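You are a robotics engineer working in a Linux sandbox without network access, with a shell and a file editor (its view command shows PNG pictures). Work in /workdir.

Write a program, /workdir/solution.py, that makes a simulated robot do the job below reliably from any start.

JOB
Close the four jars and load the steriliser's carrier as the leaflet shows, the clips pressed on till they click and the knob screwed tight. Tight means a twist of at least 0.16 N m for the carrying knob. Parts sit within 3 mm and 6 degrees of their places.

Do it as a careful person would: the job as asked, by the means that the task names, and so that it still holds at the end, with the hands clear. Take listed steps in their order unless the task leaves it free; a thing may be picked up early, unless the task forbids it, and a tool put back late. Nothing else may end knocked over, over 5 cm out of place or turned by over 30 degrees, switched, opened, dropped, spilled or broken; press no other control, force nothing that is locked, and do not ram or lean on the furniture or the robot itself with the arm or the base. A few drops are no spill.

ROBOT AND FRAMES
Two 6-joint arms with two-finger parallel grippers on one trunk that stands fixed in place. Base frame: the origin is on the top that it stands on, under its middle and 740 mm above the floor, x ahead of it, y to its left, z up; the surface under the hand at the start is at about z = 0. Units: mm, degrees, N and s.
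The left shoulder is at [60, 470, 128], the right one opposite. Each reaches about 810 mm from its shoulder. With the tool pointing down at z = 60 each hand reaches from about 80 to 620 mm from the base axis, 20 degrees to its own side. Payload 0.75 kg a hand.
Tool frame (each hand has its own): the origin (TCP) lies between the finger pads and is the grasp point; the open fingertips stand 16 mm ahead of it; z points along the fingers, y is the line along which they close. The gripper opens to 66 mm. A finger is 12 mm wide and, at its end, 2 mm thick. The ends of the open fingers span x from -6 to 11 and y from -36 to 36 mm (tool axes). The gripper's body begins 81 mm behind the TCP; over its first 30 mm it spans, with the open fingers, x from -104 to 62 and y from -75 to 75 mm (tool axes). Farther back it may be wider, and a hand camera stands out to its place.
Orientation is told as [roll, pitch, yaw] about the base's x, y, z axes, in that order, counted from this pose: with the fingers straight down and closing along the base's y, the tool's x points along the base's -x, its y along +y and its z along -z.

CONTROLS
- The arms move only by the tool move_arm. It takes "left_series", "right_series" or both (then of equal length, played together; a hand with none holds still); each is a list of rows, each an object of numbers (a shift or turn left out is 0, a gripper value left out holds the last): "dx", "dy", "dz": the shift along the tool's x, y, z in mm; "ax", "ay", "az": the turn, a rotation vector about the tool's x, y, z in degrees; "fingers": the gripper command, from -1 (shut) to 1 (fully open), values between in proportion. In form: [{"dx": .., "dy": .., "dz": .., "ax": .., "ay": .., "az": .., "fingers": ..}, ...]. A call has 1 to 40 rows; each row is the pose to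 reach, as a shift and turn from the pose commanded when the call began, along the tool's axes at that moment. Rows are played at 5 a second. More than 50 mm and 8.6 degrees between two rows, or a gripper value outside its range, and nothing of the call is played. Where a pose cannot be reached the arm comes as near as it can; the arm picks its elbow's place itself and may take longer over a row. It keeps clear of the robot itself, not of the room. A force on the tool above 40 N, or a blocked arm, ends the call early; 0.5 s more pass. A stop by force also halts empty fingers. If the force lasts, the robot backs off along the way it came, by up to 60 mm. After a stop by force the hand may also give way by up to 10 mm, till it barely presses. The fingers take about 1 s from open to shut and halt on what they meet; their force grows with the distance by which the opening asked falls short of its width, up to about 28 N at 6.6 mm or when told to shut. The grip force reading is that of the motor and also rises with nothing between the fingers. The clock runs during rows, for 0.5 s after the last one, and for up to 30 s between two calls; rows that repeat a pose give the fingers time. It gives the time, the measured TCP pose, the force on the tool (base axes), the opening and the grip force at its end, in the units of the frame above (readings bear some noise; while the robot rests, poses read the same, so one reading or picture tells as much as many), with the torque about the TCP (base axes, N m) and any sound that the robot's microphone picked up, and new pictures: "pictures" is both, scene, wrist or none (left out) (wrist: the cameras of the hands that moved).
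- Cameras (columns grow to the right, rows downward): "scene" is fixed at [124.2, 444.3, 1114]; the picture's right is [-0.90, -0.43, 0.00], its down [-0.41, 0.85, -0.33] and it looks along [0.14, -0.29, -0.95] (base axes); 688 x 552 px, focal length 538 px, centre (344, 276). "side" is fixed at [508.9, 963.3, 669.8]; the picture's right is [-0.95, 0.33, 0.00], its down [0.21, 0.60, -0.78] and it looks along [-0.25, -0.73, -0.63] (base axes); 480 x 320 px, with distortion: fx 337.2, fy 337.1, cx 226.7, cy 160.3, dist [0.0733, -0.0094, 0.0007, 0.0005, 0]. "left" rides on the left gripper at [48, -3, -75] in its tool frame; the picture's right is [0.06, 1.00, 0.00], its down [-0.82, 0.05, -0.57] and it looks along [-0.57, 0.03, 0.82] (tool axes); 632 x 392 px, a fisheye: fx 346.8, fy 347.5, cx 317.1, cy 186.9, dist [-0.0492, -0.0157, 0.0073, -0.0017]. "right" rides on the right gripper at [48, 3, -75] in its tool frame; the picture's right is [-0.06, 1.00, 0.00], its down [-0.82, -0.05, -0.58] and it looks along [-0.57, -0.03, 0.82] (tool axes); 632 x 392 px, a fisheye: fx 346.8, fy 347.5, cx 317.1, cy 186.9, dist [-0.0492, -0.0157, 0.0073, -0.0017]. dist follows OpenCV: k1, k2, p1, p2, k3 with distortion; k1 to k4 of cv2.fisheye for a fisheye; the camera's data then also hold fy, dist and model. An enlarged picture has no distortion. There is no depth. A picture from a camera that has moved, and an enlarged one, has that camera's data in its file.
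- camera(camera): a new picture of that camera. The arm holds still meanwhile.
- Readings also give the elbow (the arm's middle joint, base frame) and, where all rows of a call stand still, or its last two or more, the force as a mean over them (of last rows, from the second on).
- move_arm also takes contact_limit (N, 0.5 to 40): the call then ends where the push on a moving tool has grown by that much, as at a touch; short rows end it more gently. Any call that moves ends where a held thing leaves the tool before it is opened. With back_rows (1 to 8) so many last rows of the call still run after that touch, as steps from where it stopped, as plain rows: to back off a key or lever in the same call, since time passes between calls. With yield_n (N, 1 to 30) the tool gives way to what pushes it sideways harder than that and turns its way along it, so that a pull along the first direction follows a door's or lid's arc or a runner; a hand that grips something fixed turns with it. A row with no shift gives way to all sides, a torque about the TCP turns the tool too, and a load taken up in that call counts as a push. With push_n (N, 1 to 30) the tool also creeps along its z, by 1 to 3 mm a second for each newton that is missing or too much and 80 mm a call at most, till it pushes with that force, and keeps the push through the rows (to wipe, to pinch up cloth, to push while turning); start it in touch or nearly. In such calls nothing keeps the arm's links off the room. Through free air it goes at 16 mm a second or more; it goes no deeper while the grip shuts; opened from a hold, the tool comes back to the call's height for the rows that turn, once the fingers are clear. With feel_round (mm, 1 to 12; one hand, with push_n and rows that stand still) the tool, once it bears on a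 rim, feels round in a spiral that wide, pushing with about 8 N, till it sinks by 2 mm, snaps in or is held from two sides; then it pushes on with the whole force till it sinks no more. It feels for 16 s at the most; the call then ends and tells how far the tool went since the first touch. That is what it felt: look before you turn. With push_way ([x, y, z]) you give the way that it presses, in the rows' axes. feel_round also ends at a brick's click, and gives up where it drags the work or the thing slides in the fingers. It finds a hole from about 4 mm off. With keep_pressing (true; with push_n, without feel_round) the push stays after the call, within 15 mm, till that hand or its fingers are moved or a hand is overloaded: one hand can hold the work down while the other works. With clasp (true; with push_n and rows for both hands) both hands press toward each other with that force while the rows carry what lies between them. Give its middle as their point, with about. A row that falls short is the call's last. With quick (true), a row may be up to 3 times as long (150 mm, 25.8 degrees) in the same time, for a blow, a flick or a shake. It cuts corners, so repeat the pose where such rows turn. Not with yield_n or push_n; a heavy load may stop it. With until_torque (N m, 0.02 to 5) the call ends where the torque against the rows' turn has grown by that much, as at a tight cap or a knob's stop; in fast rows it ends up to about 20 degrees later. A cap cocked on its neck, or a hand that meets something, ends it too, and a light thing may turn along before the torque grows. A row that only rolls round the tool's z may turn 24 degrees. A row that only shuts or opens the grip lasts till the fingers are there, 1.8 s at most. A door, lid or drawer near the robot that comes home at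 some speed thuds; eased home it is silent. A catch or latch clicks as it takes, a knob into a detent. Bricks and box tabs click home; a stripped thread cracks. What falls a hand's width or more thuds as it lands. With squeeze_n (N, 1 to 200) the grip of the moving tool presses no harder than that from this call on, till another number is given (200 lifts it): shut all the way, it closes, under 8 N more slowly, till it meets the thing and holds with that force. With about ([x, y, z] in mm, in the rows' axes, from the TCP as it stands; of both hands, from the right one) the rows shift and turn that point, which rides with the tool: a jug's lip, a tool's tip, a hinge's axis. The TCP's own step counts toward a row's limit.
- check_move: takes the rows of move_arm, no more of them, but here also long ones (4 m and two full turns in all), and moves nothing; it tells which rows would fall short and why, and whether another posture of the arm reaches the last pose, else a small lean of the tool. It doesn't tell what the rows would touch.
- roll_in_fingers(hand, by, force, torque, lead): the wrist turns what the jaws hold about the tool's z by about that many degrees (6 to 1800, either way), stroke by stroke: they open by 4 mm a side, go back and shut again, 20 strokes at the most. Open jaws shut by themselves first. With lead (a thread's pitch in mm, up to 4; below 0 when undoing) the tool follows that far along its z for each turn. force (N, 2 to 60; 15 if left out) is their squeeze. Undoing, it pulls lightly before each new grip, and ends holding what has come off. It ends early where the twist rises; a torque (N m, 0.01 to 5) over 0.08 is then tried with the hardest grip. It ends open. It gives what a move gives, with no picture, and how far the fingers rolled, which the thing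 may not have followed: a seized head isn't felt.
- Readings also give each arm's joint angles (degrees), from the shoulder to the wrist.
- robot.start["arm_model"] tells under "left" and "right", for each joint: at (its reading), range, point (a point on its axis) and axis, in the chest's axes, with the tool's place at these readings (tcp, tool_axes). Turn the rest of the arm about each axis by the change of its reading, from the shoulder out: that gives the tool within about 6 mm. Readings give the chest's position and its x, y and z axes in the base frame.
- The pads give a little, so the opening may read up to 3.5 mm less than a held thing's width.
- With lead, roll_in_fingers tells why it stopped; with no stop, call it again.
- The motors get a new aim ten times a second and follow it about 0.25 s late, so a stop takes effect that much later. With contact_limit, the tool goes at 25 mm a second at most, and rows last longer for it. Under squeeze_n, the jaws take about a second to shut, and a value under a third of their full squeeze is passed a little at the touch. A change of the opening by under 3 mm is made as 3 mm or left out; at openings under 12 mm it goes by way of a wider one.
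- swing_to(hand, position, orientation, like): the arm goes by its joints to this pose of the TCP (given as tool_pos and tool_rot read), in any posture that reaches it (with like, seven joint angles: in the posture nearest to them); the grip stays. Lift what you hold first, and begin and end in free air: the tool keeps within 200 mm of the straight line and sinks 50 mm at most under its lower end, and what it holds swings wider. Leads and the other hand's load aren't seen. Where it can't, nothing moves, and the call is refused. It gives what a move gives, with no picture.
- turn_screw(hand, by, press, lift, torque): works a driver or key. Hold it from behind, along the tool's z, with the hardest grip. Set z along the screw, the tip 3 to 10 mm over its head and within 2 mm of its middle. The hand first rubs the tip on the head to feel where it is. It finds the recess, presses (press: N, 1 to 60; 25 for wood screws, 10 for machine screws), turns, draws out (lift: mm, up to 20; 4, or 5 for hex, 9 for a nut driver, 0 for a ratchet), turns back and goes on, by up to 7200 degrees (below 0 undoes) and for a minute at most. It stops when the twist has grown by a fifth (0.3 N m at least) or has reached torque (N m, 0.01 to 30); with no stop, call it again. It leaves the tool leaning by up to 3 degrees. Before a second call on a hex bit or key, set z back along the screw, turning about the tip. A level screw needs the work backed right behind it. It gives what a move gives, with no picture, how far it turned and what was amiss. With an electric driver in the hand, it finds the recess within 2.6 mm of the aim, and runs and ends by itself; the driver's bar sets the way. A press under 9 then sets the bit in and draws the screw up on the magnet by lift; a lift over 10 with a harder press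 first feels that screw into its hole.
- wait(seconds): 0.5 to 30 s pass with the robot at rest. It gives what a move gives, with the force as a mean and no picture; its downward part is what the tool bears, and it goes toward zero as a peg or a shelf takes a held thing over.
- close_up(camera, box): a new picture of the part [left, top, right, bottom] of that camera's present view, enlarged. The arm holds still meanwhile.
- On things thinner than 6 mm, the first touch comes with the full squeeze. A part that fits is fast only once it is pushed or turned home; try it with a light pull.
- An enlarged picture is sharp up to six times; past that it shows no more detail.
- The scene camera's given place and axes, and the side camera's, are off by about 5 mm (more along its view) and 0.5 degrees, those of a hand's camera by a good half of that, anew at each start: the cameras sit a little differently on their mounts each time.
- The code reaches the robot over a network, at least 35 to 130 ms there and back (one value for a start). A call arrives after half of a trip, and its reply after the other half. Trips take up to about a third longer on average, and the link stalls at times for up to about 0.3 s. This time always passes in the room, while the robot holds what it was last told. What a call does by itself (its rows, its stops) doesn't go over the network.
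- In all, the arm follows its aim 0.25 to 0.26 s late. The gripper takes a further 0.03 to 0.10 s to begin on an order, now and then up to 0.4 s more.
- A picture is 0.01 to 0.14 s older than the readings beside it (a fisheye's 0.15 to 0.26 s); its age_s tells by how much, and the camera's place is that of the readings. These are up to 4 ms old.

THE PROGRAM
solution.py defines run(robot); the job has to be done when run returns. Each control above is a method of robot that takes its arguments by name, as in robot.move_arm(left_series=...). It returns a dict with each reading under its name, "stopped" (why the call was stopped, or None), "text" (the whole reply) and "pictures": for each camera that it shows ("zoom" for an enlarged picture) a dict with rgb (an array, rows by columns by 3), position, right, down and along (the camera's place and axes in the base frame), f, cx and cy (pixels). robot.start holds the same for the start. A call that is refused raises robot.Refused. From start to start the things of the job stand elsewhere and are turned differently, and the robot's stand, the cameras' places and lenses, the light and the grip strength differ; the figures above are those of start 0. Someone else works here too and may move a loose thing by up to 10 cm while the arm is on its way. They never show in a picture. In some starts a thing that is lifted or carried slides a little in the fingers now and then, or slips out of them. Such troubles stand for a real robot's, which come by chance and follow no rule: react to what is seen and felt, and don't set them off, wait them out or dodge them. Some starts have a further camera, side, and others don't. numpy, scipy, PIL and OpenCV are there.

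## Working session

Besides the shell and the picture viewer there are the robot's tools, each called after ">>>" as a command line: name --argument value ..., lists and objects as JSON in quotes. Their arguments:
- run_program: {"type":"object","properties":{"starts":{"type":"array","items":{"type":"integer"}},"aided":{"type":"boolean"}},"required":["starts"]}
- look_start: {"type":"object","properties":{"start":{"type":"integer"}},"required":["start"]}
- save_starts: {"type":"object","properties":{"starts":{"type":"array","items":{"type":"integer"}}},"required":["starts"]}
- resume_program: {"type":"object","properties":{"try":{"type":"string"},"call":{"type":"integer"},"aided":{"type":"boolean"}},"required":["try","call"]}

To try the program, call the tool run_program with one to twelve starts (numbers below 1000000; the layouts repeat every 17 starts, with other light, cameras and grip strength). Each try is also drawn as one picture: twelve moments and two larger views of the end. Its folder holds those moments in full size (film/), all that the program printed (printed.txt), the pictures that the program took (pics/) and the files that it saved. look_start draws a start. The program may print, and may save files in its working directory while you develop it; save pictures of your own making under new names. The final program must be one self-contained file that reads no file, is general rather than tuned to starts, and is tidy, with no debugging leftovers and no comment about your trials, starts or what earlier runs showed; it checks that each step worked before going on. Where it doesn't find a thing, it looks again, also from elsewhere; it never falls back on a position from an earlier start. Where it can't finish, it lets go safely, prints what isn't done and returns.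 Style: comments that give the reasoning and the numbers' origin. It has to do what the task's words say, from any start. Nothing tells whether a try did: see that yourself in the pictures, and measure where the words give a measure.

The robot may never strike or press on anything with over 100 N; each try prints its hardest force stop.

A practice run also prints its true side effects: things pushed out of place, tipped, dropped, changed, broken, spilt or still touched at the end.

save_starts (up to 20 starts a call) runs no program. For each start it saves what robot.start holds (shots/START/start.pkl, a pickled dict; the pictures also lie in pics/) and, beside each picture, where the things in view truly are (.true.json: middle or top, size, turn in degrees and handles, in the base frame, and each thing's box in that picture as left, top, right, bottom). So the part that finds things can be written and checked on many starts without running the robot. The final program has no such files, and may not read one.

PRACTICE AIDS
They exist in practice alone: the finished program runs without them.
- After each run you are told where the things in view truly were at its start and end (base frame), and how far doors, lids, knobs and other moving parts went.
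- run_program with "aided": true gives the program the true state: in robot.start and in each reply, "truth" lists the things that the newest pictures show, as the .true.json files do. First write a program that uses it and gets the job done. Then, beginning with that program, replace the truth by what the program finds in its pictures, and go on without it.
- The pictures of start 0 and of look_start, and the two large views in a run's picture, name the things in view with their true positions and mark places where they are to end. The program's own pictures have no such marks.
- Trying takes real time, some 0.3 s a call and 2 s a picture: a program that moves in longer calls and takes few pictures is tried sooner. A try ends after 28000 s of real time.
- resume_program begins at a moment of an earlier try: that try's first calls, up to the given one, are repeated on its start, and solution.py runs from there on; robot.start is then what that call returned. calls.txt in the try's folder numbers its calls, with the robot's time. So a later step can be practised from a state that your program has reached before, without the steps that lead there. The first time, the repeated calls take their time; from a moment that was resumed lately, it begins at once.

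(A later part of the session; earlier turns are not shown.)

```bash
cd /workdir; cat src/g_find.py; cat dev/lib.py; cat dev/rec.py
```

```text
# ---------------------------------------------------------------------------------------------
# Finding things anywhere on the table
# ---------------------------------------------------------------------------------------------
# Colour proposes places, and the fit of the edges decides. Colours are first balanced so that the
# table has this one, which takes out each camera's cast and brightness.
TABLE_COLOUR = np.array([122.0, 138.0, 144.0])
PLAN_STEP = 2.0
PLAN_X, PLAN_Y = np.arange(-60, 860, PLAN_STEP), np.arange(-780, 780, PLAN_STEP)


def close_to(values, wanted, width):
    return np.exp(-0.5 * ((values - wanted) / width) ** 2)


def has_hue(wanted, width, vivid=0.42):
    """The hue counts in full from the saturation vivid on."""
    def cue(colours):
        hue, saturation, _ = cv2.split(cv2.cvtColor(colours, cv2.COLOR_RGB2HSV))
        return close_to(wrap(hue - wanted), 0, width) * np.clip(1.4 * saturation / vivid - 0.4, 0, 1)
    return cue


def has_tint(red, blue, width):
    """For pale things: red and blue are given as parts of green."""
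    def cue(colours):
        r, g, b = cv2.split(colours + 4)
        return close_to(r / g, red, width) * close_to(b / g, blue, width)
    return cue


def is_bright(colours):
    return np.clip((brightness(colours) - 148) / 25, 0, 1)


def is_dark(colours):
    return np.clip((100 - colours.mean(-1)) / 35, 0, 1)


def is_rough(colours):
    """Bare steel mirrors the table's colour, and shows only by its glints and shadows."""
    smooth = cv2.medianBlur(colours.clip(0, 255).astype(np.uint8), 21)
    return np.clip(length(colours - smooth) / 30 - 0.3, 0, 1)


class Rest:
    """A way to lie: the pose over the middle of the thing's patch of colour, that patch's height,
    and the turns about the upright that look different."""

    def __init__(self, pose, height, turns=np.arange(0, 360, 8)):
        self.pose, self.height, self.turns = pose, height, turns


class Kind:
    """What the things of one sort look like, and how they may lie.

    cue rates colours, and patch is the ring (inner and outer radius) that it fills. The rests in
    fallen, and fallen_cue, are only for a thing that may have slipped from the fingers. A thing
    counts as seen when its cue and its edges reach the first two numbers in enough. The third is
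    for the edges in a close look, where chance fits do worse, but mirroring steel and glass too.
    """

    def __init__(self, name, count, shape, cue, patch, enough, rests, fallen=(), fallen_cue=None, spread=12, step=2):
        self.name, self.count, self.shape, self.cue, self.patch = name, count, shape, cue, patch
        self.enough, self.rests, self.fallen, self.fallen_cue = enough, rests, fallen, fallen_cue or cue
        self.spread, self.step = spread, step
        self.points = np.vstack([[0, 0, 0], shape.edges[:, POINT]])


def upright(height, turns=(0,)):
    return Rest(np.eye(4), height, turns)


def overturned(angle, middle, height):
    """The pose of a thing that is tipped over, with this point of its axis at this height."""
    return shift(0, 0, height) @ turn("y", angle) @ shift(0, 0, -middle)


# The flange is wider than the body, so a jar on its side lifts its mouth by 2 degrees.
JAR_ON_SIDE = Rest(overturned(87.8, 40, 27.2), 45)
LID_ON_EDGE = Rest(overturned(90, 11, 28.5), 12)
KNOB_ON_SIDE = Rest(overturned(90, 22, 18), 28)
CLIP_ON_SIDE = Rest(shift(0, 0, 7) @ turn("x", 90) @ shift(0, 0, 6), 7)
CLIP_ON_LEGS = Rest(shift(0, 0, 23.4), 7, np.arange(0, 180, 8))
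WOOD = has_hue(33, 12)

LEAFLET = Kind("leaflet", 1, LEAFLET_SHAPE, is_bright, (0, 210), (0.1, 0.4),
               [Rest(shift(-70), 60, np.arange(-15, 16, 3))], spread=112, step=8)
CARRIER = Kind("carrier", 1, CARRIER_SHAPE, has_tint(1.02, 0.98, 0.05), (0, 105), (0.3, 0.5, 0.5),
               [upright(16, np.arange(0, 90, 3))])
STAND = Kind("stand", 1, stand_shape(), WOOD, (0, 40), (0.6, 0.6), [upright(25, np.arange(0, 90, 6))])
RACK = Kind("rack", 1, RACK_SHAPE, WOOD, (0, 170), (0.06, 0.5), [upright(6, np.arange(0, 180, 4))], spread=96, step=8)
SEAL = Kind("seal", 4, seal_shape(), has_hue(16, 9), (22, 29), (0.35, 0.6, 0.48), [Rest(shift(0, 0, 16), 20)],
            [Rest(np.eye(4), 3)])
# The fruit is vivid in the open mouth, and dull through the glass of a jar that has fallen over.
JARS = [Kind(name + " jar", 1, JAR_SHAPE, has_hue(hue, width), (0, 25), (0.25, 0.35, 0.35), [upright(45), JAR_ON_SIDE],
             [Rest(overturned(180, 81, 0), 45, [0])], has_hue(hue, width, dull))
        for name, hue, width, dull in (("cherry", 358, 14, 0.25), ("bean", 100, 22, 0.16),
                                       ("mirabelle", 47, 10, 0.4), ("damson", 282, 25, 0.1))]
LID = Kind("lid", 4, LID_SHAPE, has_tint(0.92, 0.95, 0.04), (0, 28), (0.25, 0.6, 0.6), [upright(12)],
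           [Rest(overturned(180, 17, 0), 12, [0]), LID_ON_EDGE])
KNOB = Kind("knob", 1, KNOB_SHAPE, is_dark, (0, 18), (0.6, 0.55, 0.55), [upright(28)],
            [Rest(overturned(180, 33, 0), 28, [0]), KNOB_ON_SIDE])
THERMOMETER = Kind("thermometer", 1, THERMOMETER_SHAPE, has_hue(4, 12), (0, 9), (0.4, 0.6, 0.56),
                   [Rest(shift(0, 0, 6), 185, [0])], [Rest(overturned(89.5, 177, 8.5), 10, np.arange(0, 360, 2))])
CLIP = Kind("clip", 4, clip_shape(), is_rough, (0, 34), (0.19, 0.57, 0.48), [CLIP_ON_SIDE, CLIP_ON_LEGS],
            [Rest(shift(0, 0, 10.4) @ turn("x", 180), 7, np.arange(0, 180, 8))])
# Big and plain things come first, since what they cover is left out when looking for the rest.
KINDS = [CARRIER, LEAFLET, STAND, SEAL, RACK, *JARS, LID, KNOB, THERMOMETER, CLIP]


class Thing:
    def __init__(self, kind, pose):
        self.kind, self.pose = kind, pose

    @property
    def points(self):
        return apply(self.pose, self.kind.points)

    @property
    def middle(self):
        return (self.points.min(0) + self.points.max(0)) / 2

    def near(self, other, distance):
        return length(self.middle - other.middle) < distance

    def shape_from(self, eye):
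        end_on = abs(unit(eye - self.middle) @ self.pose[:3, 2]) > 0.75
        return FLANGE_SHAPE if self.kind in JARS and end_on else self.kind.shape

    def blocks(self):
        yaw, top = bearing(self.pose[:3, 0]), self.points[:, 2].max()
        if self.kind is CARRIER:
            (x, y, _), tube = apply(self.pose, [[0, 0, 0], [0, TUBE_Y, 0]])
            return [block(x, y, RING_TOP, 107), block(x, y, WASHER_TOP, 9), block(x, y, STUD_TOP, 4),
                    block(*tube[:2], TUBE_TOP, 11.2)]
        if self.kind is LEAFLET:    # steps that cover its slope and its back leg
            return [block(*apply(self.pose, [[150 + front / 2, 0, 0]])[0, :2], (front + 15) * 1.73, 0,
                          (150 - front / 2, 212), yaw) for front in range(0, 150, 15)]
        if self.kind is SEAL and lean(self.pose) < 10:
            ring, tab = apply(self.pose, [[0, 0, 0], [34, 0, 0]])
            return [block(*ring[:2], top, 28.6), block(*tab[:2], top, 7)]
        if self.kind in (*JARS, LID, KNOB, THERMOMETER) and lean(self.pose) < 10:
            return [block(*self.middle[:2], top, np.ptp(self.points[:, 0]) / 2)]
        centre, size, angle = cv2.minAreaRect(self.points[:, :2].astype(np.float32))
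        return [block(*centre, 16 if self.kind is RACK else top, 0, np.divide(size, 2), angle)]


def plan_view(view, height):
    """The balanced colours on a level plane, seen from above, and where the picture shows them."""
    def make():
        pixels = view.pixels(grid(PLAN_X, PLAN_Y, [height])).reshape(len(PLAN_X), len(PLAN_Y), 2)
        soft = view.layer("soft", lambda: cv2.GaussianBlur(view.colours, (0, 0), 1.0))
        colours, shown = cv2.remap(soft, pixels.astype(np.float32), None, cv2.INTER_LINEAR), view.shows(pixels)
        middle = shown & (np.abs(PLAN_X - 330) < 280)[:, None] & (np.abs(PLAN_Y) < 580)
        bluer = colours[middle] if middle.any() else TABLE_COLOUR[None]
        bluer = bluer[bluer[:, 2] - bluer[:, 0] >= np.median(bluer[:, 2] - bluer[:, 0])]
        return (colours * TABLE_COLOUR / np.median(bluer, 0)).astype(np.float32), shown, pixels
    return view.layer(("plan", height), make)


def off_table(view):
    """For each place of the plan, how far it lies beyond the table's edge; below 0 on the table."""
    def make():
        colours, shown, _ = plan_view(view, 0)
        bare = shown & (has_tint(0.887, 1.042, 0.05)(colours) > 0.3) & (colours[..., 1] > 80)
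        wide = cv2.morphologyEx(bare.astype(np.uint8), cv2.MORPH_OPEN, np.ones((13, 13)))
        outline = np.zeros_like(wide)
        if wide.any():
            cv2.fillConvexPoly(outline, cv2.convexHull(cv2.findNonZero(wide)), 1)
        beyond = PLAN_STEP * (ndimage.distance_transform_edt(1 - outline) - ndimage.distance_transform_edt(outline))
        robot = np.min([beside(PLAN_X[:, None], PLAN_Y, part) for part in ROBOT_BLOCKS], 0)
        return np.where(robot > 5, beyond, np.inf)
    return view.layer("table", make)


def patches(kind, cue, view, cover, height):
    """The places where the kind's colour makes its patch at this height, and how clearly it does."""
    inner, outer = kind.patch
    colours, _, pixels = plan_view(view, height)
    span = np.arange(-(outer + 20) // PLAN_STEP, (outer + 20) // PLAN_STEP + 1) * PLAN_STEP
    radius = np.hypot(span[:, None], span)
    patch = (radius >= inner) & (radius <= outer)
    round_it = (radius < inner - 6) | (np.abs(radius - outer - 12) < 6)
    # A tall thing may lean out over the edge, while the floor's pattern would pass for low ones.
    free = cover.shows(pixels) & (off_table(view) < min(20, 3 * height - 30))
    rating = cv2.filter2D(cue(colours).astype(np.float32) * free, -1, patch / patch.sum() - round_it / round_it.sum()) * free
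    peaks = np.argwhere((rating == ndimage.maximum_filter(rating, outer)) & (rating > kind.enough[0]))
    return [(PLAN_X[i], PLAN_Y[j], rating[i, j]) for i, j in peaks[np.argsort(-rating[tuple(peaks.T)])][:3 * kind.count]]


def search(kind, view, others, fallen=False):
    """The things of this kind that the view may show beside the others, the surest first.

    Each comes with the margin by which its edges fit better than they have to.
    """
    rests, cue = ([*kind.rests, *kind.fallen], kind.fallen_cue) if fallen else (kind.rests, kind.cue)
    cover = view.at(view.pose)
    for other in others:
        if {kind, other.kind} not in ({SEAL, RACK}, {THERMOMETER, STAND}):
            cover.hide(other.points, 4 * view.scale(other.pose))
    found = []
    for height in {rest.height for rest in rests}:
        for x, y, clearness in patches(kind, cue, view, cover, height):
            fits = {rest: locate(kind.shape, cover, shift(x, y) @ turn("z", rest.turns) @ rest.pose,
                                 [3 * kind.step, 3 * kind.step, 6, 0.4, 0.4, 10], kind.spread, kind.step)
                    for rest in rests if rest.height == height}
            rest = max(fits, key=lambda rest: fits[rest].score + 0.08 * (rest is rests[0]))
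            # Its height is better known from how it rests than from its size in the picture.
            fit, sight = fits[rest], fits[rest].pose[:3, 3] - view.eye
            thing = Thing(kind, shift(*(sight * (rest.pose[2, 3] - fit.pose[2, 3]) / sight[2])) @ fit.pose)
            thing.cue, thing.score, thing.seen = clearness, fit.score, fit.seen  # DEV
            found.append((thing, fit.score - kind.enough[1] - (fit.seen < 0.45), fit.score + 0.3 * clearness))
    view.layers = {"table": off_table(view)}      # the others are large, and few are needed twice
    found.sort(key=lambda entry: (entry[1] < 0, -entry[2]))
    return [(thing, margin) for i, (thing, margin, _) in enumerate(found)
            if not any(thing.near(better, 25) for better, _, _ in found[:i])]


def tab_turn(view, pose):
    """The turn that brings a seal's tab to where the picture shows the ring's colour beside the ring."""
    angles = np.arange(-180, 180)
    ring, tabs = (view.pixels(apply(pose @ turn("z", angles), grid(*spans, [2.5])))
                  for spans in (([25.8], [0]), ([32, 35, 38], [-4, -2, 0, 2, 4])))
    hue = np.median(cv2.cvtColor(view.sample(view.colours, ring), cv2.COLOR_RGB2HSV)[..., 0])
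    filled = np.mean(has_hue(hue, 6)(view.sample(view.colours, tabs)) * view.shows(tabs), 1)
    return angles[ndimage.gaussian_filter1d(filled, 2, mode="wrap").argmax()] if filled.max() > 0.5 else 0


def ways_to_lie(thing, levels, tips):
    """The poses at this thing's place: in each of its rests, on each level, and leaning by the tips."""
    kind = thing.kind
    rested = np.vstack([turn("z", rest.turns) @ rest.pose for rest in (*kind.rests, *kind.fallen)])
    poses = np.vstack([rested, *(turn("z", around) @ turn("y", tip) @ turn("z", -around) @ rested
                                 for tip in tips for around in range(0, 360, 45))])
    points = apply(poses, kind.points[::5])
    low, high = points.min(1), points.max(1)
    aside = thing.middle[:2] - (low + high)[:, :2] / 2
    return np.vstack([shift(*aside.T, level - low[:, 2]) @ poses for level in levels])


import pickle,glob,sys,time,os
from PIL import Image
exec(''.join(open(f).read() for f in sorted(glob.glob('/workdir/src/[a-z]_*.py'))))
np.set_printoptions(suppress=True,precision=2,linewidth=220)
def load(d): return pickle.load(open(d+'/rec.pkl','rb'))
def rpy(p,r):
    T=shift(*p);T[:3,:3]=Rotation.from_euler('xyz',r,degrees=True).as_matrix();return T@FINGERS_DOWN
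def dots(view,P,im=None,sc=1,col=(255,0,0),r=1):
    if im is None: im=cv2.resize(view.rgb,None,fx=sc,fy=sc,interpolation=cv2.INTER_CUBIC)
    sc=im.shape[1]/view.rgb.shape[1]
    for u in view.pixels(P):
        if np.all(np.abs(u)<5000): cv2.circle(im,(int((u[0]+.5)*sc*8-4),int((u[1]+.5)*sc*8-4)),int(8*r),col,-1,cv2.LINE_AA,3)
    return im
def sheet(ims,f,cols,w=None):
    if w: ims=[cv2.resize(i,(w,int(i.shape[0]*w/i.shape[1])),interpolation=cv2.INTER_AREA) for i in ims]
    H=max(i.shape[0] for i in ims);W=max(i.shape[1] for i in ims);o=np.zeros((H*((len(ims)-1)//cols+1),W*cols,3),np.uint8)
    for k,i in enumerate(ims): o[k//cols*H:k//cols*H+i.shape[0],k%cols*W:k%cols*W+i.shape[1]]=i if i.ndim==3 else i[...,None]
    Image.fromarray(o).save(f)
def stitched(S):
    v=View(S['scene']);big=np.zeros((552*3,688*3,3),np.uint8);c=v.centre*3
    for t in S['tiles']:
        w=View(t);k=3*v.focal[0]/w.focal[0];x,y=np.rint((c-k*w.centre)/3).astype(int).clip(0)
        g=v.rgb[y:y+184,x:x+229].mean()/w.rgb.mean()
        cv2.warpAffine(np.clip(w.rgb*g,0,255).astype(np.uint8),np.array([[k,0,c[0]-k*w.centre[0]],[0,k,c[1]-k*w.centre[1]]]),big.shape[1::-1],big,cv2.INTER_LINEAR,cv2.BORDER_TRANSPARENT)
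    return View(dict(S['scene'],rgb=big,f=v.focal[0]*3,cx=c[0],cy=c[1]))
def log(*a): print(*a)
SAVE={}
def views(run,lo=0,hi=1e9):
    out=[]
    def each():
        if not os.path.exists(f'/workdir/runs/{run}/views.pkl'): yield from load('/workdir/runs/'+run)[2]['views'];return
        with open(f'/workdir/runs/{run}/views.pkl','rb') as f:
            while f.peek(1): yield pickle.load(f)
    for call,d,pose,pil in each():
        if not lo<=call<=hi: continue
        v=object.__new__(View);v.__dict__.update(d);v.rgb=cv2.imdecode(d['rgb'],1);v.layers={}
        v.hidden=np.unpackbits(d['hidden'])[:v.rgb.shape[0]*v.rgb.shape[1]].reshape(v.rgb.shape[:2])>0
        out.append((call,v,pose,pil))
    return out
import json
def pic(f):
    d=json.load(open(f+'.json'));d['rgb']=np.array(Image.open(f+'.png').convert('RGB'));return d
def loadsnap(f):
    class U(pickle.Unpickler):
        def persistent_load(s,p): return None if p[0]=='robot' else globals()[p[1]] if p[0]=='class' else (lambda k:HANDLING[k] if p[0]=='handling' else k)(next(k for k in KINDS if k.name==p[1]))
    job=U(open(f,'rb')).load()
    for v in [job.scene]+[a.lens for a in job.arms]: v.layers={}
    return job
def show(*a,**k): pass
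def unpack(d):
    v=object.__new__(View);v.__dict__.update(d);v.rgb=cv2.imdecode(d['rgb'],1);v.layers={}
    v.hidden=np.unpackbits(d['hidden'])[:v.rgb.shape[0]*v.rgb.shape[1]].reshape(v.rgb.shape[:2])>0
    return v


# ---- development harness (not part of the solution)
import pickle as _pk, time as _tm, traceback as _tb
np.set_printoptions(suppress=True,precision=2,linewidth=220)
def _strip(r):
    if not isinstance(r,dict): return r
    r=dict(r)
    if r.get('pictures'): r['pictures']={k:{a:b for a,b in v.items() if a!='rgb'} for k,v in r['pictures'].items()}
    return r
class _Rec:
    def __init__(s,robot):
        s._r=robot;s.start=robot.start;s.Refused=robot.Refused;s.calls=[];s.truth=robot.start.get('truth')
    def __getattr__(s,name):
        f=getattr(s._r,name)
        def g(**k):
            try: r=f(**k)
            except s.Refused as e:
                s.calls.append((name,k,('refused',str(e))));log('REFUSED',name,str(e)[:300]);raise
            s.calls.append((name,k,_strip(r)))
            if r.get('truth'): s.truth=r['truth']
            if r.get('t',0)>3600 or _tm.process_time()>1400: raise RuntimeError('dev cap')
            return r
        return g
_out=None;_rec=None;_t0=_tm.time();SAVE={}
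def log(*a):
    global _out
    if _out is None: _out=open('out.txt','w')
    print(f'[{len(_rec.calls)+_base if _rec else 0}]',*a,file=_out,flush=True)
def show(view,shape,pose,pillars=(),tag=''):
    im=view.rgb.copy();e,c,fr=shape.outline(view,pose,pillars)
    for u,f in zip(view.pixels(apply(pose,e[:,:3])),fr):
        if np.all(np.abs(u)<5000): cv2.circle(im,(int(u[0]*8),int(u[1]*8)),10 if f else 6,(255,0,255) if f else (0,255,255),-1,cv2.LINE_AA,3)
    cv2.putText(im,f'{len(_rec.calls)+_base} {tag}',(5,30),0,1,(255,255,0),2)
    global _n;_n+=1
    cv2.imwrite(f'v{len(_rec.calls)+_base:04d}_{_n:03d}.jpg',im[...,::-1])
    with open('views.pkl','ab') as f: _pk.dump((len(_rec.calls)+_base,pack(view),pose,pillars),f)
def pack(view): return dict(view.__dict__,layers={},rgb=cv2.imencode('.png',view.rgb)[1],hidden=np.packbits(view.hidden))
_n=0;_base=0
def snap(job):
    K={id(k):k.name for k in KINDS};T={id(t):i for i,t in enumerate(job.things)}
    class P(_pk.Pickler):
        def persistent_id(s,o):
            if isinstance(o,Kind): return ('kind',o.name)
            if isinstance(o,_Rec): return ('robot',)
            if isinstance(o,Handling): return ('handling',next(k.name for k in HANDLING if HANDLING[k] is o))
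            if isinstance(o,type) and o.__name__ in globals() and globals()[o.__name__] is o: return ('class',o.__name__)
        def reducer_override(s,o):
            if type(o).__name__ in('Arm','View','Thing','Lead','Job','Hands','Seat','Grip','Load'): return (object.__new__,(type(o),),{k:v for k,v in o.__dict__.items() if k!='layers'})
            return NotImplemented
    with open(f's{len(_rec.calls)+_base:04d}.snap','wb') as f: P(f).dump(job)
def restore(run,call):
    global _base;_base=call
    class U(_pk.Unpickler):
        def persistent_load(s,p): return _rec if p[0]=='robot' else globals()[p[1]] if p[0]=='class' else (lambda k:HANDLING[k] if p[0]=='handling' else k)(next(k for k in KINDS if k.name==p[1]))
    job=U(open(f'/workdir/runs/{run}/s{call:04d}.snap','rb')).load()
    for v in [job.scene]+[a.lens for a in job.arms]: v.layers={}
    return job
def truth(name,near):
    ts=[t for t in (_rec.truth or []) if name.split()[-1] in t['name']]
    if ts: t=min(ts,key=lambda t:length(np.array(t['centre'])-near));log('   truth',t['name'],t['centre'],t['yaw'],t['tilt'],t['foot_top_z'])
_run=run
def run(robot):
    global _rec
    _rec=_Rec(robot)
    try: _run(_rec)
    except Exception:
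        log(_tb.format_exc());print(_tb.format_exc()[-400:])
    finally:
        log('real time',round(_tm.time()-_t0),'cpu',round(_tm.process_time()),'peak',__import__('resource').getrusage(0).ru_maxrss//1024)
        _pk.dump((_strip(robot.start),_rec.calls,SAVE),open('rec.pkl','wb'))
_fresh=_run
def _run(robot):
    if robot.start['t']<1: return _fresh(robot)
    import glob
    for run_,call in RESUME:
        b=restore(run_,call)
        if abs(max(a.reply['t'] for a in b.arms)-robot.start['t'])<12: break
    else: raise RuntimeError('no snap %s'%robot.start['t'])
    for a in b.arms: a.__dict__.setdefault('stopped',None)
    b.__dict__.setdefault('handy',set());b.__dict__.setdefault('false_alarms',0)
    b.move=None
    if 'resumed' in globals(): return resumed(b)
    try_to(b.work);b.withdraw();print(b.undone())
```

```bash
cd /workdir; for r in runs/03[6-9]_* runs/040_*; do grep -E "measure .* jar" $r/out.txt | awk -v r=$(basename $r) '{for(i=1;i<=NF;i++) if($i=="score") s=$(i+1); if (s<0.55) print r, $0}' | cut -c1-130; done
```

```text
036_start109 [234] measure damson jar moved [-0.29 -0.27  0.01  0.18  0.33 -0.87] score 0.47 seen 0.68
036_start123 [215] measure mirabelle jar moved [-1.87 14.39  2.52 -0.08  0.02  6.84] score 0.24 seen 1.00
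036_start123 [217] measure mirabelle jar moved [ -3.28  14.74   2.82   0.08  -0.09 -15.56] score 0.24 seen 1.00
036_start204 [167] measure bean jar moved [-4.14 -0.5  -1.42 -0.21  0.15 -0.01] score 0.08 seen 1.00
036_start204 [169] measure bean jar moved [-29.33 -25.49   2.37   0.03   0.11  -0.13] score 0.07 seen 0.87
037_start221 [263] measure damson jar moved [-0.11 -0.51  0.6  -0.31 -0.08  0.77] score 0.53 seen 1.00
037_start223 [1085] measure cherry jar moved [-1.89 -2.69 -0.21  0.03 -0.02  0.26] score 0.24 seen 0.72
037_start223 [1087] measure cherry jar moved [ 8.21 -3.13 -0.03  0.02 -0.04 -0.32] score 0.22 seen 0.79
037_start223 [1129] measure cherry jar moved [-0.74  2.09  0.25 -0.04 -0.01 -0.08] score 0.16 seen 0.62
037_start223 [1131] measure cherry jar moved [-9.02  8.04  0.38  0.22  0.11 -0.6 ] score 0.42 seen 0.44
037_start225 [144] measure cherry jar moved [ 12.82 -14.89   1.81  -0.62   0.03  -0.19] score 0.21 seen 1.00
037_start225 [146] measure cherry jar moved [ 18.94 -21.94   1.41   0.05   0.05  -0.05] score 0.19 seen 1.00
037_start231 [685] measure mirabelle jar moved [ 2.32  1.57  0.31 -0.02  0.01  0.02] score 0.26 seen 1.00
037_start231 [687] measure mirabelle jar moved [ 4.59  3.01 -0.16  0.01  0.03  0.02] score 0.18 seen 1.00
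037_start234 [255] measure cherry jar moved [ 0.01 -0.31 -0.14  0.09 -0.2  -2.02] score 0.54 seen 0.82
038_start238 [137] measure mirabelle jar moved [11.34  8.15 -2.05 -0.23  0.11 -0.01] score 0.08 seen 1.00
038_start238 [139] measure mirabelle jar moved [27.56 16.21 -1.36  0.09  0.23 -0.21] score 0.07 seen 1.00
038_start241 [99] measure damson jar moved [ 4.23  8.47 -1.78 -0.17 -0.26 -0.01] score 0.13 seen 0.98
038_start241 [101] measure damson jar moved [-18.21 -32.27   2.24  -0.13   0.32   0.  ] score 0.14 seen 0.75
038_start242 [154] measure bean jar moved [-2.03 -8.45  2.45 -0.33  0.33  0.67] score 0.21 seen 0.94
038_start242 [216] measure mirabelle jar moved [ 8.1  -2.93 -0.88  0.15  0.03 -0.05] score 0.07 seen 1.00
038_start242 [218] measure mirabelle jar moved [22.39 -6.48 -3.04  0.18  0.17  0.04] score 0.08 seen 0.85
038_start242 [344] measure cherry jar moved [-0.64 -0.25 -0.39  0.06 -0.07  0.17] score 0.52 seen 0.74
038_start242 [391] measure damson jar moved [ 0.58  0.87  0.2   0.04 -0.12  0.11] score 0.44 seen 0.79
038_start242 [393] measure damson jar moved [ 0.3   0.7   0.21 -0.04  0.04  0.18] score 0.46 seen 0.77
038_start243 [195] measure cherry jar moved [ 0.61  0.96 -2.44 -1.47  0.39  1.48] score 0.44 seen 1.00
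038_start243 [197] measure cherry jar moved [ 0.76  2.96  1.5  -1.45  0.38  2.26] score 0.36 seen 1.00
038_start243 [204] measure cherry jar moved [-0.73  1.25 -0.48  0.05  0.02 -0.19] score 0.44 seen 0.95
039_start245 [230] measure damson jar moved [ 0.65  0.25 -0.69  0.48  1.09 -0.88] score 0.36 seen 0.73
039_start245 [232] measure damson jar moved [ 3.64  0.17 -1.9  -0.02  0.56  0.48] score 0.30 seen 0.74
039_start253 [128] measure bean jar moved [ 3.29 10.07  0.75  0.48  0.69  0.25] score 0.09 seen 1.00
039_start253 [130] measure bean jar moved [-33.04   9.1    1.38   0.25   0.42   0.07] score 0.18 seen 0.83
039_start257 [230] measure bean jar moved [ 0.91  9.61  1.7  -0.52  0.62 -0.06] score 0.22 seen 1.00
039_start257 [232] measure bean jar moved [11.77 29.54  2.53  0.52  0.31  0.37] score 0.21 seen 1.00
039_start260 [206] measure cherry jar moved [ 0.89  3.03 -0.09 -0.05 -0.01  0.27] score 0.50 seen 0.96
040_start259 [189] measure mirabelle jar moved [ 6.69 -2.6  -5.92  3.25 -0.72  2.62] score 0.52 seen 1.00
040_start259 [195] measure mirabelle jar moved [-3.84 -0.21  0.67 -0.44  0.08  0.74] score 0.48 seen 0.92
040_start259 [246] measure damson jar moved [ 0.06 15.22  0.97  0.88 -0.02  1.34] score 0.24 seen 0.89
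040_start262 [236] measure damson jar moved [-1.76 -0.32  0.41 -0.41  0.77 -1.11] score 0.34 seen 0.68
040_start262 [238] measure damson jar moved [ 2.29  0.06 -1.35 -0.04  0.95 -0.54] score 0.31 seen 0.72
040_start263 [99] measure mirabelle jar moved [-13.99   7.43  -1.75   0.44  -0.04   0.14] score 0.25 seen 0.92
040_start263 [101] measure mirabelle jar moved [ 4.   22.64  1.58 -0.05 -0.34  0.16] score 0.25 seen 0.86
040_start266 [97] measure bean jar moved [-2.86 11.87 -2.23 -0.98  0.27 -0.18] score 0.16 seen 1.00
040_start266 [99] measure bean jar moved [-3.21 28.29  0.07 -0.66  0.34 -0.02] score 0.18 seen 0.95
040_start268 [136] measure mirabelle jar moved [ 9.34 -7.67  2.6  -0.09  0.44  0.  ] score 0.08 seen 1.00
040_start268 [138] measure mirabelle jar moved [ 30.05 -16.57   2.31   0.17  -0.28   0.  ] score 0.07 seen 0.78
```

```bash
cd /workdir; cat src/i_plan.py; cat src/b_camera.py
```

```text
# ---------------------------------------------------------------------------------------------
# Ways to hold each thing, and which of them the arms can use
# ---------------------------------------------------------------------------------------------

TIP, TIP_HALF = np.array([3.25, 0.0, 16.0]), 5.0    # the middle and half width of the fingertips' edge


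class Grip:
    """The tool's pose on a thing and the width that it meets there.

    Its cost is added to a plan's. Some grips only serve to shift a thing, not to seat it, and some
    only hold a thing that hangs plumb. With others the fingers are in the way, and the thing has to
    drop the last millimetres. A light, thin part may be met askew, by any of the angles in skews:
    the closing fingers turn it straight.
    """

    def __init__(self, pose, width, cost=0.0, seats=True, plumb=False, drop=0.0, skews=(0,)):
        self.pose, self.width, self.cost = pose, width, cost
        self.seats, self.plumb, self.drop, self.skews = seats, plumb, drop, skews
        self.opening = min(FULL_OPENING, width + 13 + max(skews) / 10)

    def swivelled(self, poses, skew):
        """The thing's poses, turned about the upright through the fingertips."""
        tips = np.moveaxis(apply(poses @ self.pose, [TIP])[..., 0, :], -1, 0)
        return shift(*tips) @ turn("z", skew) @ shift(*-tips) @ poses


def pinch(height, tilt, depth=0.0):
    """Fingers that close along y and reach depth beyond the point at this height on the z axis.

    They lean by tilt; above 0 the camera is on the upper side.
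    """
    return shift(0, 0, height) @ turn("y", 180 + tilt) @ shift(0, 0, depth) @ shift(*-TIP)


def pinch_above(floor, tilt):
    """A pinch for low things: the tip's lower corner is at floor, 3 mm beyond the z axis at most."""
    sin, cos = np.sin(np.radians(tilt)), np.cos(np.radians(tilt))
    return shift(-np.clip(tilt / 10, -2, 2) * cos, 0, floor + TIP_HALF * abs(sin)) @ pinch(0, tilt)


def touch(height, tilt):
    """Fingertips that press, with their lower corners, on a level at this height."""
    sin, cos = np.sin(np.radians(tilt)), np.cos(np.radians(tilt))
    return shift(-np.sign(tilt) * TIP_HALF * cos) @ pinch(height + TIP_HALF * abs(sin), tilt)


def seal_grips():
    """A ring squashes when it is gripped across, so it is taken by its tab or by its wall."""
    # The camera is on the ring's side of the tab, and the hand leans away from the ring if at all.
    grips = [Grip(shift(35.5 + tilt / 40) @ pinch_above(-0.5, tilt), 10) for tilt in (0, 10, 20, 30, 40)]
    # At the wall, the inner finger would come down on the jar's lip, which stands 4 mm above the seat.
    # Leaning fingers hold the wall by their corners, and may tip the ring. From one side they hide the tab.
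    return grips + [Grip(turn("z", around) @ shift(25.85) @ turn("z", side) @ pinch_above(-0.5, tilt), 5.5,
                         0.5 + abs(tilt) / 30 + 0.3 * (side * (180 - around) < 0), drop=5)
                    for around in range(30, 360, 30) for side in (90, -90) for tilt in (0, 15, -15, 30, -30)]


def clip_grips():
    sides = turn("z", [0, 180])     # the camera may be on either side
    # By the ends of the block, 3 mm from the bar. At 45 degrees this takes a lying clip and stands it up.
    grips = []
    for angle in (0, 20, 45, 60):
        sin, cos = np.sin(np.radians(angle)), np.cos(np.radians(angle))
        tip = shift(0, -min(angle / 22, 5.5 - TIP_HALF * cos), 4 + TIP_HALF * sin) @ turn("z", 90)
        grips += [Grip(tip @ side @ pinch(0, tilt), 26.2, 0.2, tilt >= -20, skews=(0, 10, -10))
                  for side, tilt in zip(sides, (angle, -angle))]
    tilts, skews = (0, 15, -15, 30, -30, 42, -45, -52), (0, 15, -15, 30, -30)
    # Standing, by the sides of the block.
    grips += [Grip(pinch_above(2, tilt), 14, skews=skews if abs(tilt) > 40 else (0,)) for tilt in tilts]
    # Lying, across the bar and the block, or from the open side by a leg.
    lying = turn("x", -90)
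    grips += [Grip(lying @ shift(0, -5.2) @ side @ pinch_above(-5, tilt), 10.4, 0, False, skews=skews)
              for side in sides for tilt in tilts]
    grips += [Grip(lying @ shift(x, 13) @ turn("z", 90) @ side @ pinch_above(-5, way * tilt), 3.5, 0.6, False, skews=skews)
              for x in (-31.5, 31.5) for side, way in zip(sides, (1, -1)) for tilt in (30, 42, 52)]
    return grips


class Handling:
    """How a kind of thing is moved.

    turns are those about its z axis after which it is the same. It first meets its seat at the
    height mouth above it, and may be set down on the way in the poses of rests. In the hand, where
    it is close and plain to see, its edges have to fit with at least the score sure.
    """

    def __init__(self, grips, turns, mouth, rests, sure):
        self.grips, self.turns, self.mouth, self.rests, self.sure = grips, turn("z", turns), mouth, rests, sure
        self.lift = mouth + 10      # so far it is lifted straight out of a place


ROUND, TILTS = np.arange(0, 360, 15), (0, 10, -10, 20, -20, 30, -30, 40, -40)
YAWS = turn("z", np.arange(0, 360, 30))
# Leaning by these, the hand can turn a round thing from its side onto its foot, or from its head onto its side.
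OVERTURNS = (45, -45, -60, 90, -90, 120, 135, -135)
JAR_HANDLING = Handling(
    # It hangs from its flange. A lying jar is held at its middle, where its weight has no lever.
    [Grip(pinch(74.5, tilt, 10), 57.2, plumb=True) for tilt in TILTS]
    + [Grip(pinch(42, tilt, 10), 51.4, 0.3, False) for tilt in OVERTURNS],
    ROUND, RING_TOP - SEAT_LEVEL, [np.eye(4), *(YAWS @ JAR_ON_SIDE.pose)], 0.35)
HANDLING = {
    **{kind: JAR_HANDLING for kind in JARS},
    SEAL: Handling(seal_grips(), [0], 4, [*YAWS], 0.72),
    # The tips stay above the underside of the rim, which comes to lie on the seal.
    LID: Handling([Grip(pinch_above(8, tilt), 57) for tilt in (*TILTS, -50)]
                  + [Grip(pinch(11.2, tilt, 2), 57, 1, False) for tilt in OVERTURNS],
                  ROUND, 7, [np.eye(4), *(YAWS @ LID_ON_EDGE.pose)], 0.6),
    CLIP: Handling(clip_grips(), [0, 180], 23.4, [*(YAWS @ CLIP_ON_SIDE.pose), *(YAWS[:6] @ CLIP_ON_LEGS.pose)], 0.45),
    # The wrist's roll turns the knob, so the tool's axis runs through it and leans as little as it can.
    KNOB: Handling([Grip(shift(0, 0, 26) @ turn("y", 180 + tilt), 36, min(abs(tilt) / 25, 0.8), abs(tilt) <= 20)
                    for tilt in (*TILTS, 3, -3, 6, -6, 15, -15, -52)]
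                   + [Grip(pinch(25, tilt, 4), 36, 1, False) for tilt in OVERTURNS],
                   ROUND, STUD_TOP - WASHER_TOP, [np.eye(4), *(YAWS @ KNOB_ON_SIDE.pose)], 0.45),
    # Held by its cap, it hides its own foot and the tube from the camera, so the stem is preferred.
    THERMOMETER: Handling([Grip(pinch(176, tilt, 6), 16.6, 0.8 + (tilt < 0), plumb=True) for tilt in (0, 25, -25)]
                          + [Grip(pinch(150, tilt, depth), 14.6, 0.5 * (tilt < 0) - 0.3 * (tilt / 40) ** 2 + 2 / depth)
                             for tilt in (45, 60, 75, -45, -60, -75) for depth in (8, 3)],
                          ROUND, TUBE_TOP - SEAT_LEVEL, [], 0.45),
}
BACK_OFF = shift(0, 0, -28)     # this far back along the fingers, the open hand is clear of any thing


def posture_cost(arm, tools):
    """How awkward these tool poses are for the arm. The risk of one more move counts as 1."""
    joints = arm.solve(tools)
    _, _, elbow, forearm, wrist, roll = np.moveaxis(joints, -1, 0)
    room = np.minimum(elbow - JOINT_LOW[2], np.min(np.minimum(joints - JOINT_LOW, JOINT_HIGH - joints), -1))
    cost = (0.3 * ((180 - lean(tools)) / 40) ** 2 + 0.4 * np.exp(-np.abs(room) / 6)
            + 0.15 * (forearm / 90) ** 2 + 0.04 * (roll / 160) ** 2 + 0.3 * np.exp(-np.abs(wrist - JOINT_LOW[4]) / 15))
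    return np.where(room > 0, cost, np.inf)


def stance_cost(arm, tools, openings, lift, blocks=None):
    """The cost of taking or leaving a thing with the tool at these poses, open and shut."""
    cost = np.maximum(posture_cost(arm, tools), posture_cost(arm, shift(0, 0, lift) @ tools))
    able = np.isfinite(cost)
    if blocks is not None and able.any():
        # The fingertips may come right down to what the thing lies on, hence the 3 mm.
        passed = shift(0, 0, 3) @ np.array([tools[able], tools[able] @ BACK_OFF, shift(0, 0, lift) @ tools[able]])
        joints, balls = arm.solve(passed), np.unique(np.vstack([*map(hand_balls, openings)]), axis=0)
        gaps = arm_clearance(arm, joints, balls, blocks, 20).min(0)
        crowding = 0.5 * np.exp(-arm_clearance(arm, joints[0], behind_tips(balls), blocks, 20).clip(0) / 6)
        cost[able] += np.where((gaps > 1.5) & arm.allows(joints[1]), crowding, np.inf)
    return cost


def turn_costs(arm, handling, grip, poses, blocks, picking=False):
    """The cost of a grip for each of its skews, each of a thing's poses and each of its turns."""
    cost = np.where(grip.plumb & (lean(poses) > 15), np.inf, grip.cost / 2)[:, None]
    poses = shift(0, 0, 2.5 * picking) @ poses      # a measured pose may have the thing sunk into the table
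    return np.array([stance_cost(arm, grip.swivelled(poses[:, None] @ handling.turns, skew) @ grip.pose,
                                 (grip.opening, grip.width), handling.lift, blocks) + cost + abs(skew) / 40
                     for skew in (grip.skews if picking else [0])])


def grip_costs(arms, handling, poses, blocks=None, picking=False):
    """For each of a thing's poses, each arm and each grip, the cost at the best of its turns."""
    return np.moveaxis([[turn_costs(arm, handling, grip, poses, blocks, picking).min((0, 2))
                         for grip in handling.grips] for arm in arms], 2, 0)


def best_turn(arm, thing, grip, pose, blocks, picking=False):
    """Of the poses in which the thing is the same, the one that suits the arm best, and the skew."""
    handling = HANDLING[thing.kind]
    costs = turn_costs(arm, handling, grip, pose[None], blocks, picking)[:, 0]
    if not np.isfinite(costs.min()):
        raise Trouble(f"the {arm.side} hand has no room for the {thing.kind.name}")
    skew, best = np.unravel_index(costs.argmin(), costs.shape)
    return pose @ handling.turns[best], grip.skews[skew]


def free_spots(blocks):
    """Places on the table with room for any of the things and the fingers, and how crowded they are."""
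    spots = grid(np.arange(110, 540, 40), np.arange(-440, 441, 40), [0])
    room = beside(spots[:, :1], spots[:, 1:2], np.array(blocks).T).min(1)
    return spots[room > 55], 0.6 * np.exp(-(room[room > 55] - 55) / 25)


def plan(arms, thing, seat, blocks, seat_blocks, failures, coming=()):
    """The first move of the cheapest way to a seat: arm, grip, and where to (None for the seat).

    Where no one grip will do, the thing is set down on the table on the way, up to three times.
    Obstacles are checked only at those stops that the cheapest way comes to use. failures holds
    the pairs of arm and grip that have gone wrong; others get their turn first. With blocks that
    are yet to come, the first move goes to a stop, where the thing is to wait.
    """
    handling = HANDLING[thing.kind]
    poses = np.array([thing.pose, seat])
    costs = np.vstack([grip_costs(arms, handling, poses[:1], blocks, picking=True),
                       1.5 * grip_costs(arms, handling, poses[1:], seat_blocks)])
    costs[1] += [0 if grip.seats else np.inf for grip in handling.grips]
    costs += [[0.2 * failures.count((arm, grip)) ** 2 for grip in handling.grips] for arm in arms]
    crowding, blocks = np.zeros(2), [*blocks, *coming]
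    # What stands upright is not laid down again.
    rests = np.array([rest for rest in handling.rests if lean(rest) < 45 or lean(thing.pose) > 45])
    if len(rests) and (coming or np.min(costs[0] + costs[1]) > 1):
        spots, crowded = free_spots(blocks)
        stops = (shift(*spots.T)[:, None] @ rests).reshape(-1, 4, 4)
        poses, costs = np.vstack([poses, stops]), np.vstack([costs, grip_costs(arms, handling, stops) + 0.05])
        costs[2:] += np.tile(clear_of_table(handling, rests), (len(spots), 1))[:, None]
        crowding = np.append(crowding, np.repeat(crowded, len(rests)))
    unchecked = np.isfinite(costs) & (np.arange(len(poses)) > 1)[:, None, None]
    while True:
        remaining = np.where(np.arange(len(poses)) == 1, 0, np.inf)
        for _ in range(4):
            onward = costs + (remaining + crowding)[:, None, None]
            totals = 1 + costs + onward.min(0)
            if coming:
                totals[0] = 1 + costs[0] + onward[2:].min(0, initial=np.inf)
            remaining = np.minimum(remaining, totals.min((1, 2)))
        if not np.isfinite(remaining[0]):
            raise Lost(thing, "cannot be brought to its place from where it seems to be")
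        way, moves = [0], []
        while way[-1] != 1:
            moves.append(np.unravel_index(totals[way[-1]].argmin(), totals.shape[1:]))
            first = 2 if coming and way == [0] else 1
            way.append(first + onward[first:, moves[-1][0], moves[-1][1]].argmin())
        doubtful = [(a, g, stop) for (a, g), *ends in zip(moves, way, way[1:]) for stop in ends if unchecked[stop, a, g]]
        if not doubtful:
            log('plan',[(arms[a].side,int(g),round(180-float(lean(poses[n]@handling.grips[g].pose))),poses[n][:2,3].round().tolist()) for (a,g),n in zip(moves,way[1:])],round(remaining[0],2))  # DEV
            return arms[moves[0][0]], handling.grips[moves[0][1]], None if way[1] == 1 else poses[way[1]]
        for a, g, stop in doubtful:
            # Checking the next best stops along with it takes hardly longer.
            batch = np.append(np.argsort(np.where(unchecked[:, a, g], onward[:, a, g], np.inf))[:25], stop)
            batch = batch[unchecked[batch, a, g]]
            if len(batch):
                costs[batch, a, g] = turn_costs(arms[a], handling, handling.grips[g], poses[batch], blocks)[0].min(1)
                unchecked[batch, a, g] = False


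def clear_of_table(handling, rests):
    """For each rest and grip, 0 if the hand stays above the table and else an endless cost."""
    tools = shift(0, 0, 3) @ rests[:, None] @ handling.turns
    return np.transpose([np.where(clearance(carried(tools @ grip.pose, hand_balls(grip.opening)), []).max(1) > 1.5,
                                  0, np.inf) for grip in handling.grips])


# ---------------------------------------------------------------------------------------------
# Cameras
# ---------------------------------------------------------------------------------------------

class View:
    """One picture with its lens and its pose (x right, y down, z along the view)."""

    def __init__(self, picture):
        self.rgb = np.ascontiguousarray(picture["rgb"])
        self.pose = shift(*picture["position"])
        axes = np.transpose([picture["right"], picture["down"], picture["along"]])
        self.pose[:3, :3] = Rotation.from_matrix(axes).as_matrix()
        self.focal = np.array([picture["f"], picture.get("fy", picture["f"])], float)
        self.centre = np.array([picture["cx"], picture["cy"]], float)
        self.fisheye = picture["dist"] if picture.get("model") == "fisheye" else None
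        self.hidden = np.zeros(self.rgb.shape[:2], bool)    # pixels that show the robot itself
        self.layers = {}

    def layer(self, name, make):
        """An image worked out from the picture, made only once."""
        if name not in self.layers:
            self.layers[name] = make()
        return self.layers[name]

    @property
    def colours(self):
        return self.layer("colours", lambda: self.rgb.astype(np.float32))

    @property
    def eye(self):
        return self.pose[:3, 3]

    @property
    def size(self):
        return np.array(self.rgb.shape[1::-1])

    def at(self, pose):
        """The same picture, taken to have been shot from another pose."""
        other = copy.copy(self)
        other.pose, other.layers = pose, dict(self.layers)
        return other

    def scale(self, pose):
        """Pixels per mm at this place."""
        return self.focal[0] / length(pose[:3, 3] - self.eye)

    def bend(self, angle):
        """The fisheye's radius, in focal lengths, for a ray at this angle (radians)."""
        return angle * np.polyval([*self.fisheye[::-1], 1.0], angle * angle)

    def pixels(self, points):
        local = (np.asarray(points, float) - self.eye) @ self.pose[:3, :3]
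        if self.fisheye is None:
            flat = local[..., :2] / np.maximum(local[..., 2:], 1e-3)
        else:
            # The lens polynomial holds only a little beyond the picture's corners (1.15 rad).
            angle = np.arctan2(length(local[..., :2]), local[..., 2])
            radius = np.where(angle < 1.3, self.bend(angle), angle)
            flat = unit(local[..., :2]) * radius[..., None]
        return flat * self.focal + self.centre

    def rays(self, pixels):
        flat = (np.asarray(pixels, float) - self.centre) / self.focal
        if self.fisheye is not None:
            radius = angle = length(flat)[..., None] + 1e-9
            for _ in range(8):
                angle = angle * radius / self.bend(angle)
            flat = unit(flat) * np.tan(angle)
        return unit(np.concatenate([flat, np.ones_like(flat[..., :1])], -1)) @ self.pose[:3, :3].T

    def on_level(self, pixels, height):
        """Where the rays of these pixels meet the level plane at this height."""
        rays = self.rays(pixels)
        return self.eye + rays * (height - self.eye[2]) / np.minimum(rays[..., 2:], -1e-3)

    def shows(self, pixels, border=3):
        """Which pixels lie in the picture and not on the robot."""
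        inside = np.all((pixels >= border) & (pixels < self.size - 1 - border), -1)
        return inside & ~self.sample(self.hidden, pixels)

    def sample(self, image, pixels):
        cells = np.clip(np.rint(pixels), 0, self.size - 1).astype(int)
        return image[cells[..., 1], cells[..., 0]]

    def hide(self, points, margin):
        """Mark the convex hull of these points, widened by margin pixels, as robot."""
        hull = cv2.convexHull(np.clip(self.pixels(points), -2e4, 2e4).astype(np.int32))
        mask = self.hidden.astype(np.uint8)
        cv2.fillConvexPoly(mask, hull, 1)
        cv2.polylines(mask, [hull], True, 1, max(1, int(2 * margin)))
        self.hidden = mask > 0

    def box_round(self, points, margin, aspect):
        """A close-up box of this width-to-height ratio that holds the points, as far as it can."""
        pixels = np.clip(self.pixels(points), 0, self.size)
        low, high = pixels.min(0) - margin, pixels.max(0) + margin
        # Enlarging more than six times shows no more detail.
        width = max(high[0] - low[0], (high[1] - low[1]) * aspect, self.size[0] / 6)
        span = np.minimum([width, width / aspect], self.size)
        low = np.clip((low + high - span) / 2, 0, self.size - span)
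        return [int(v) for v in (*low, *(low + span))]
```

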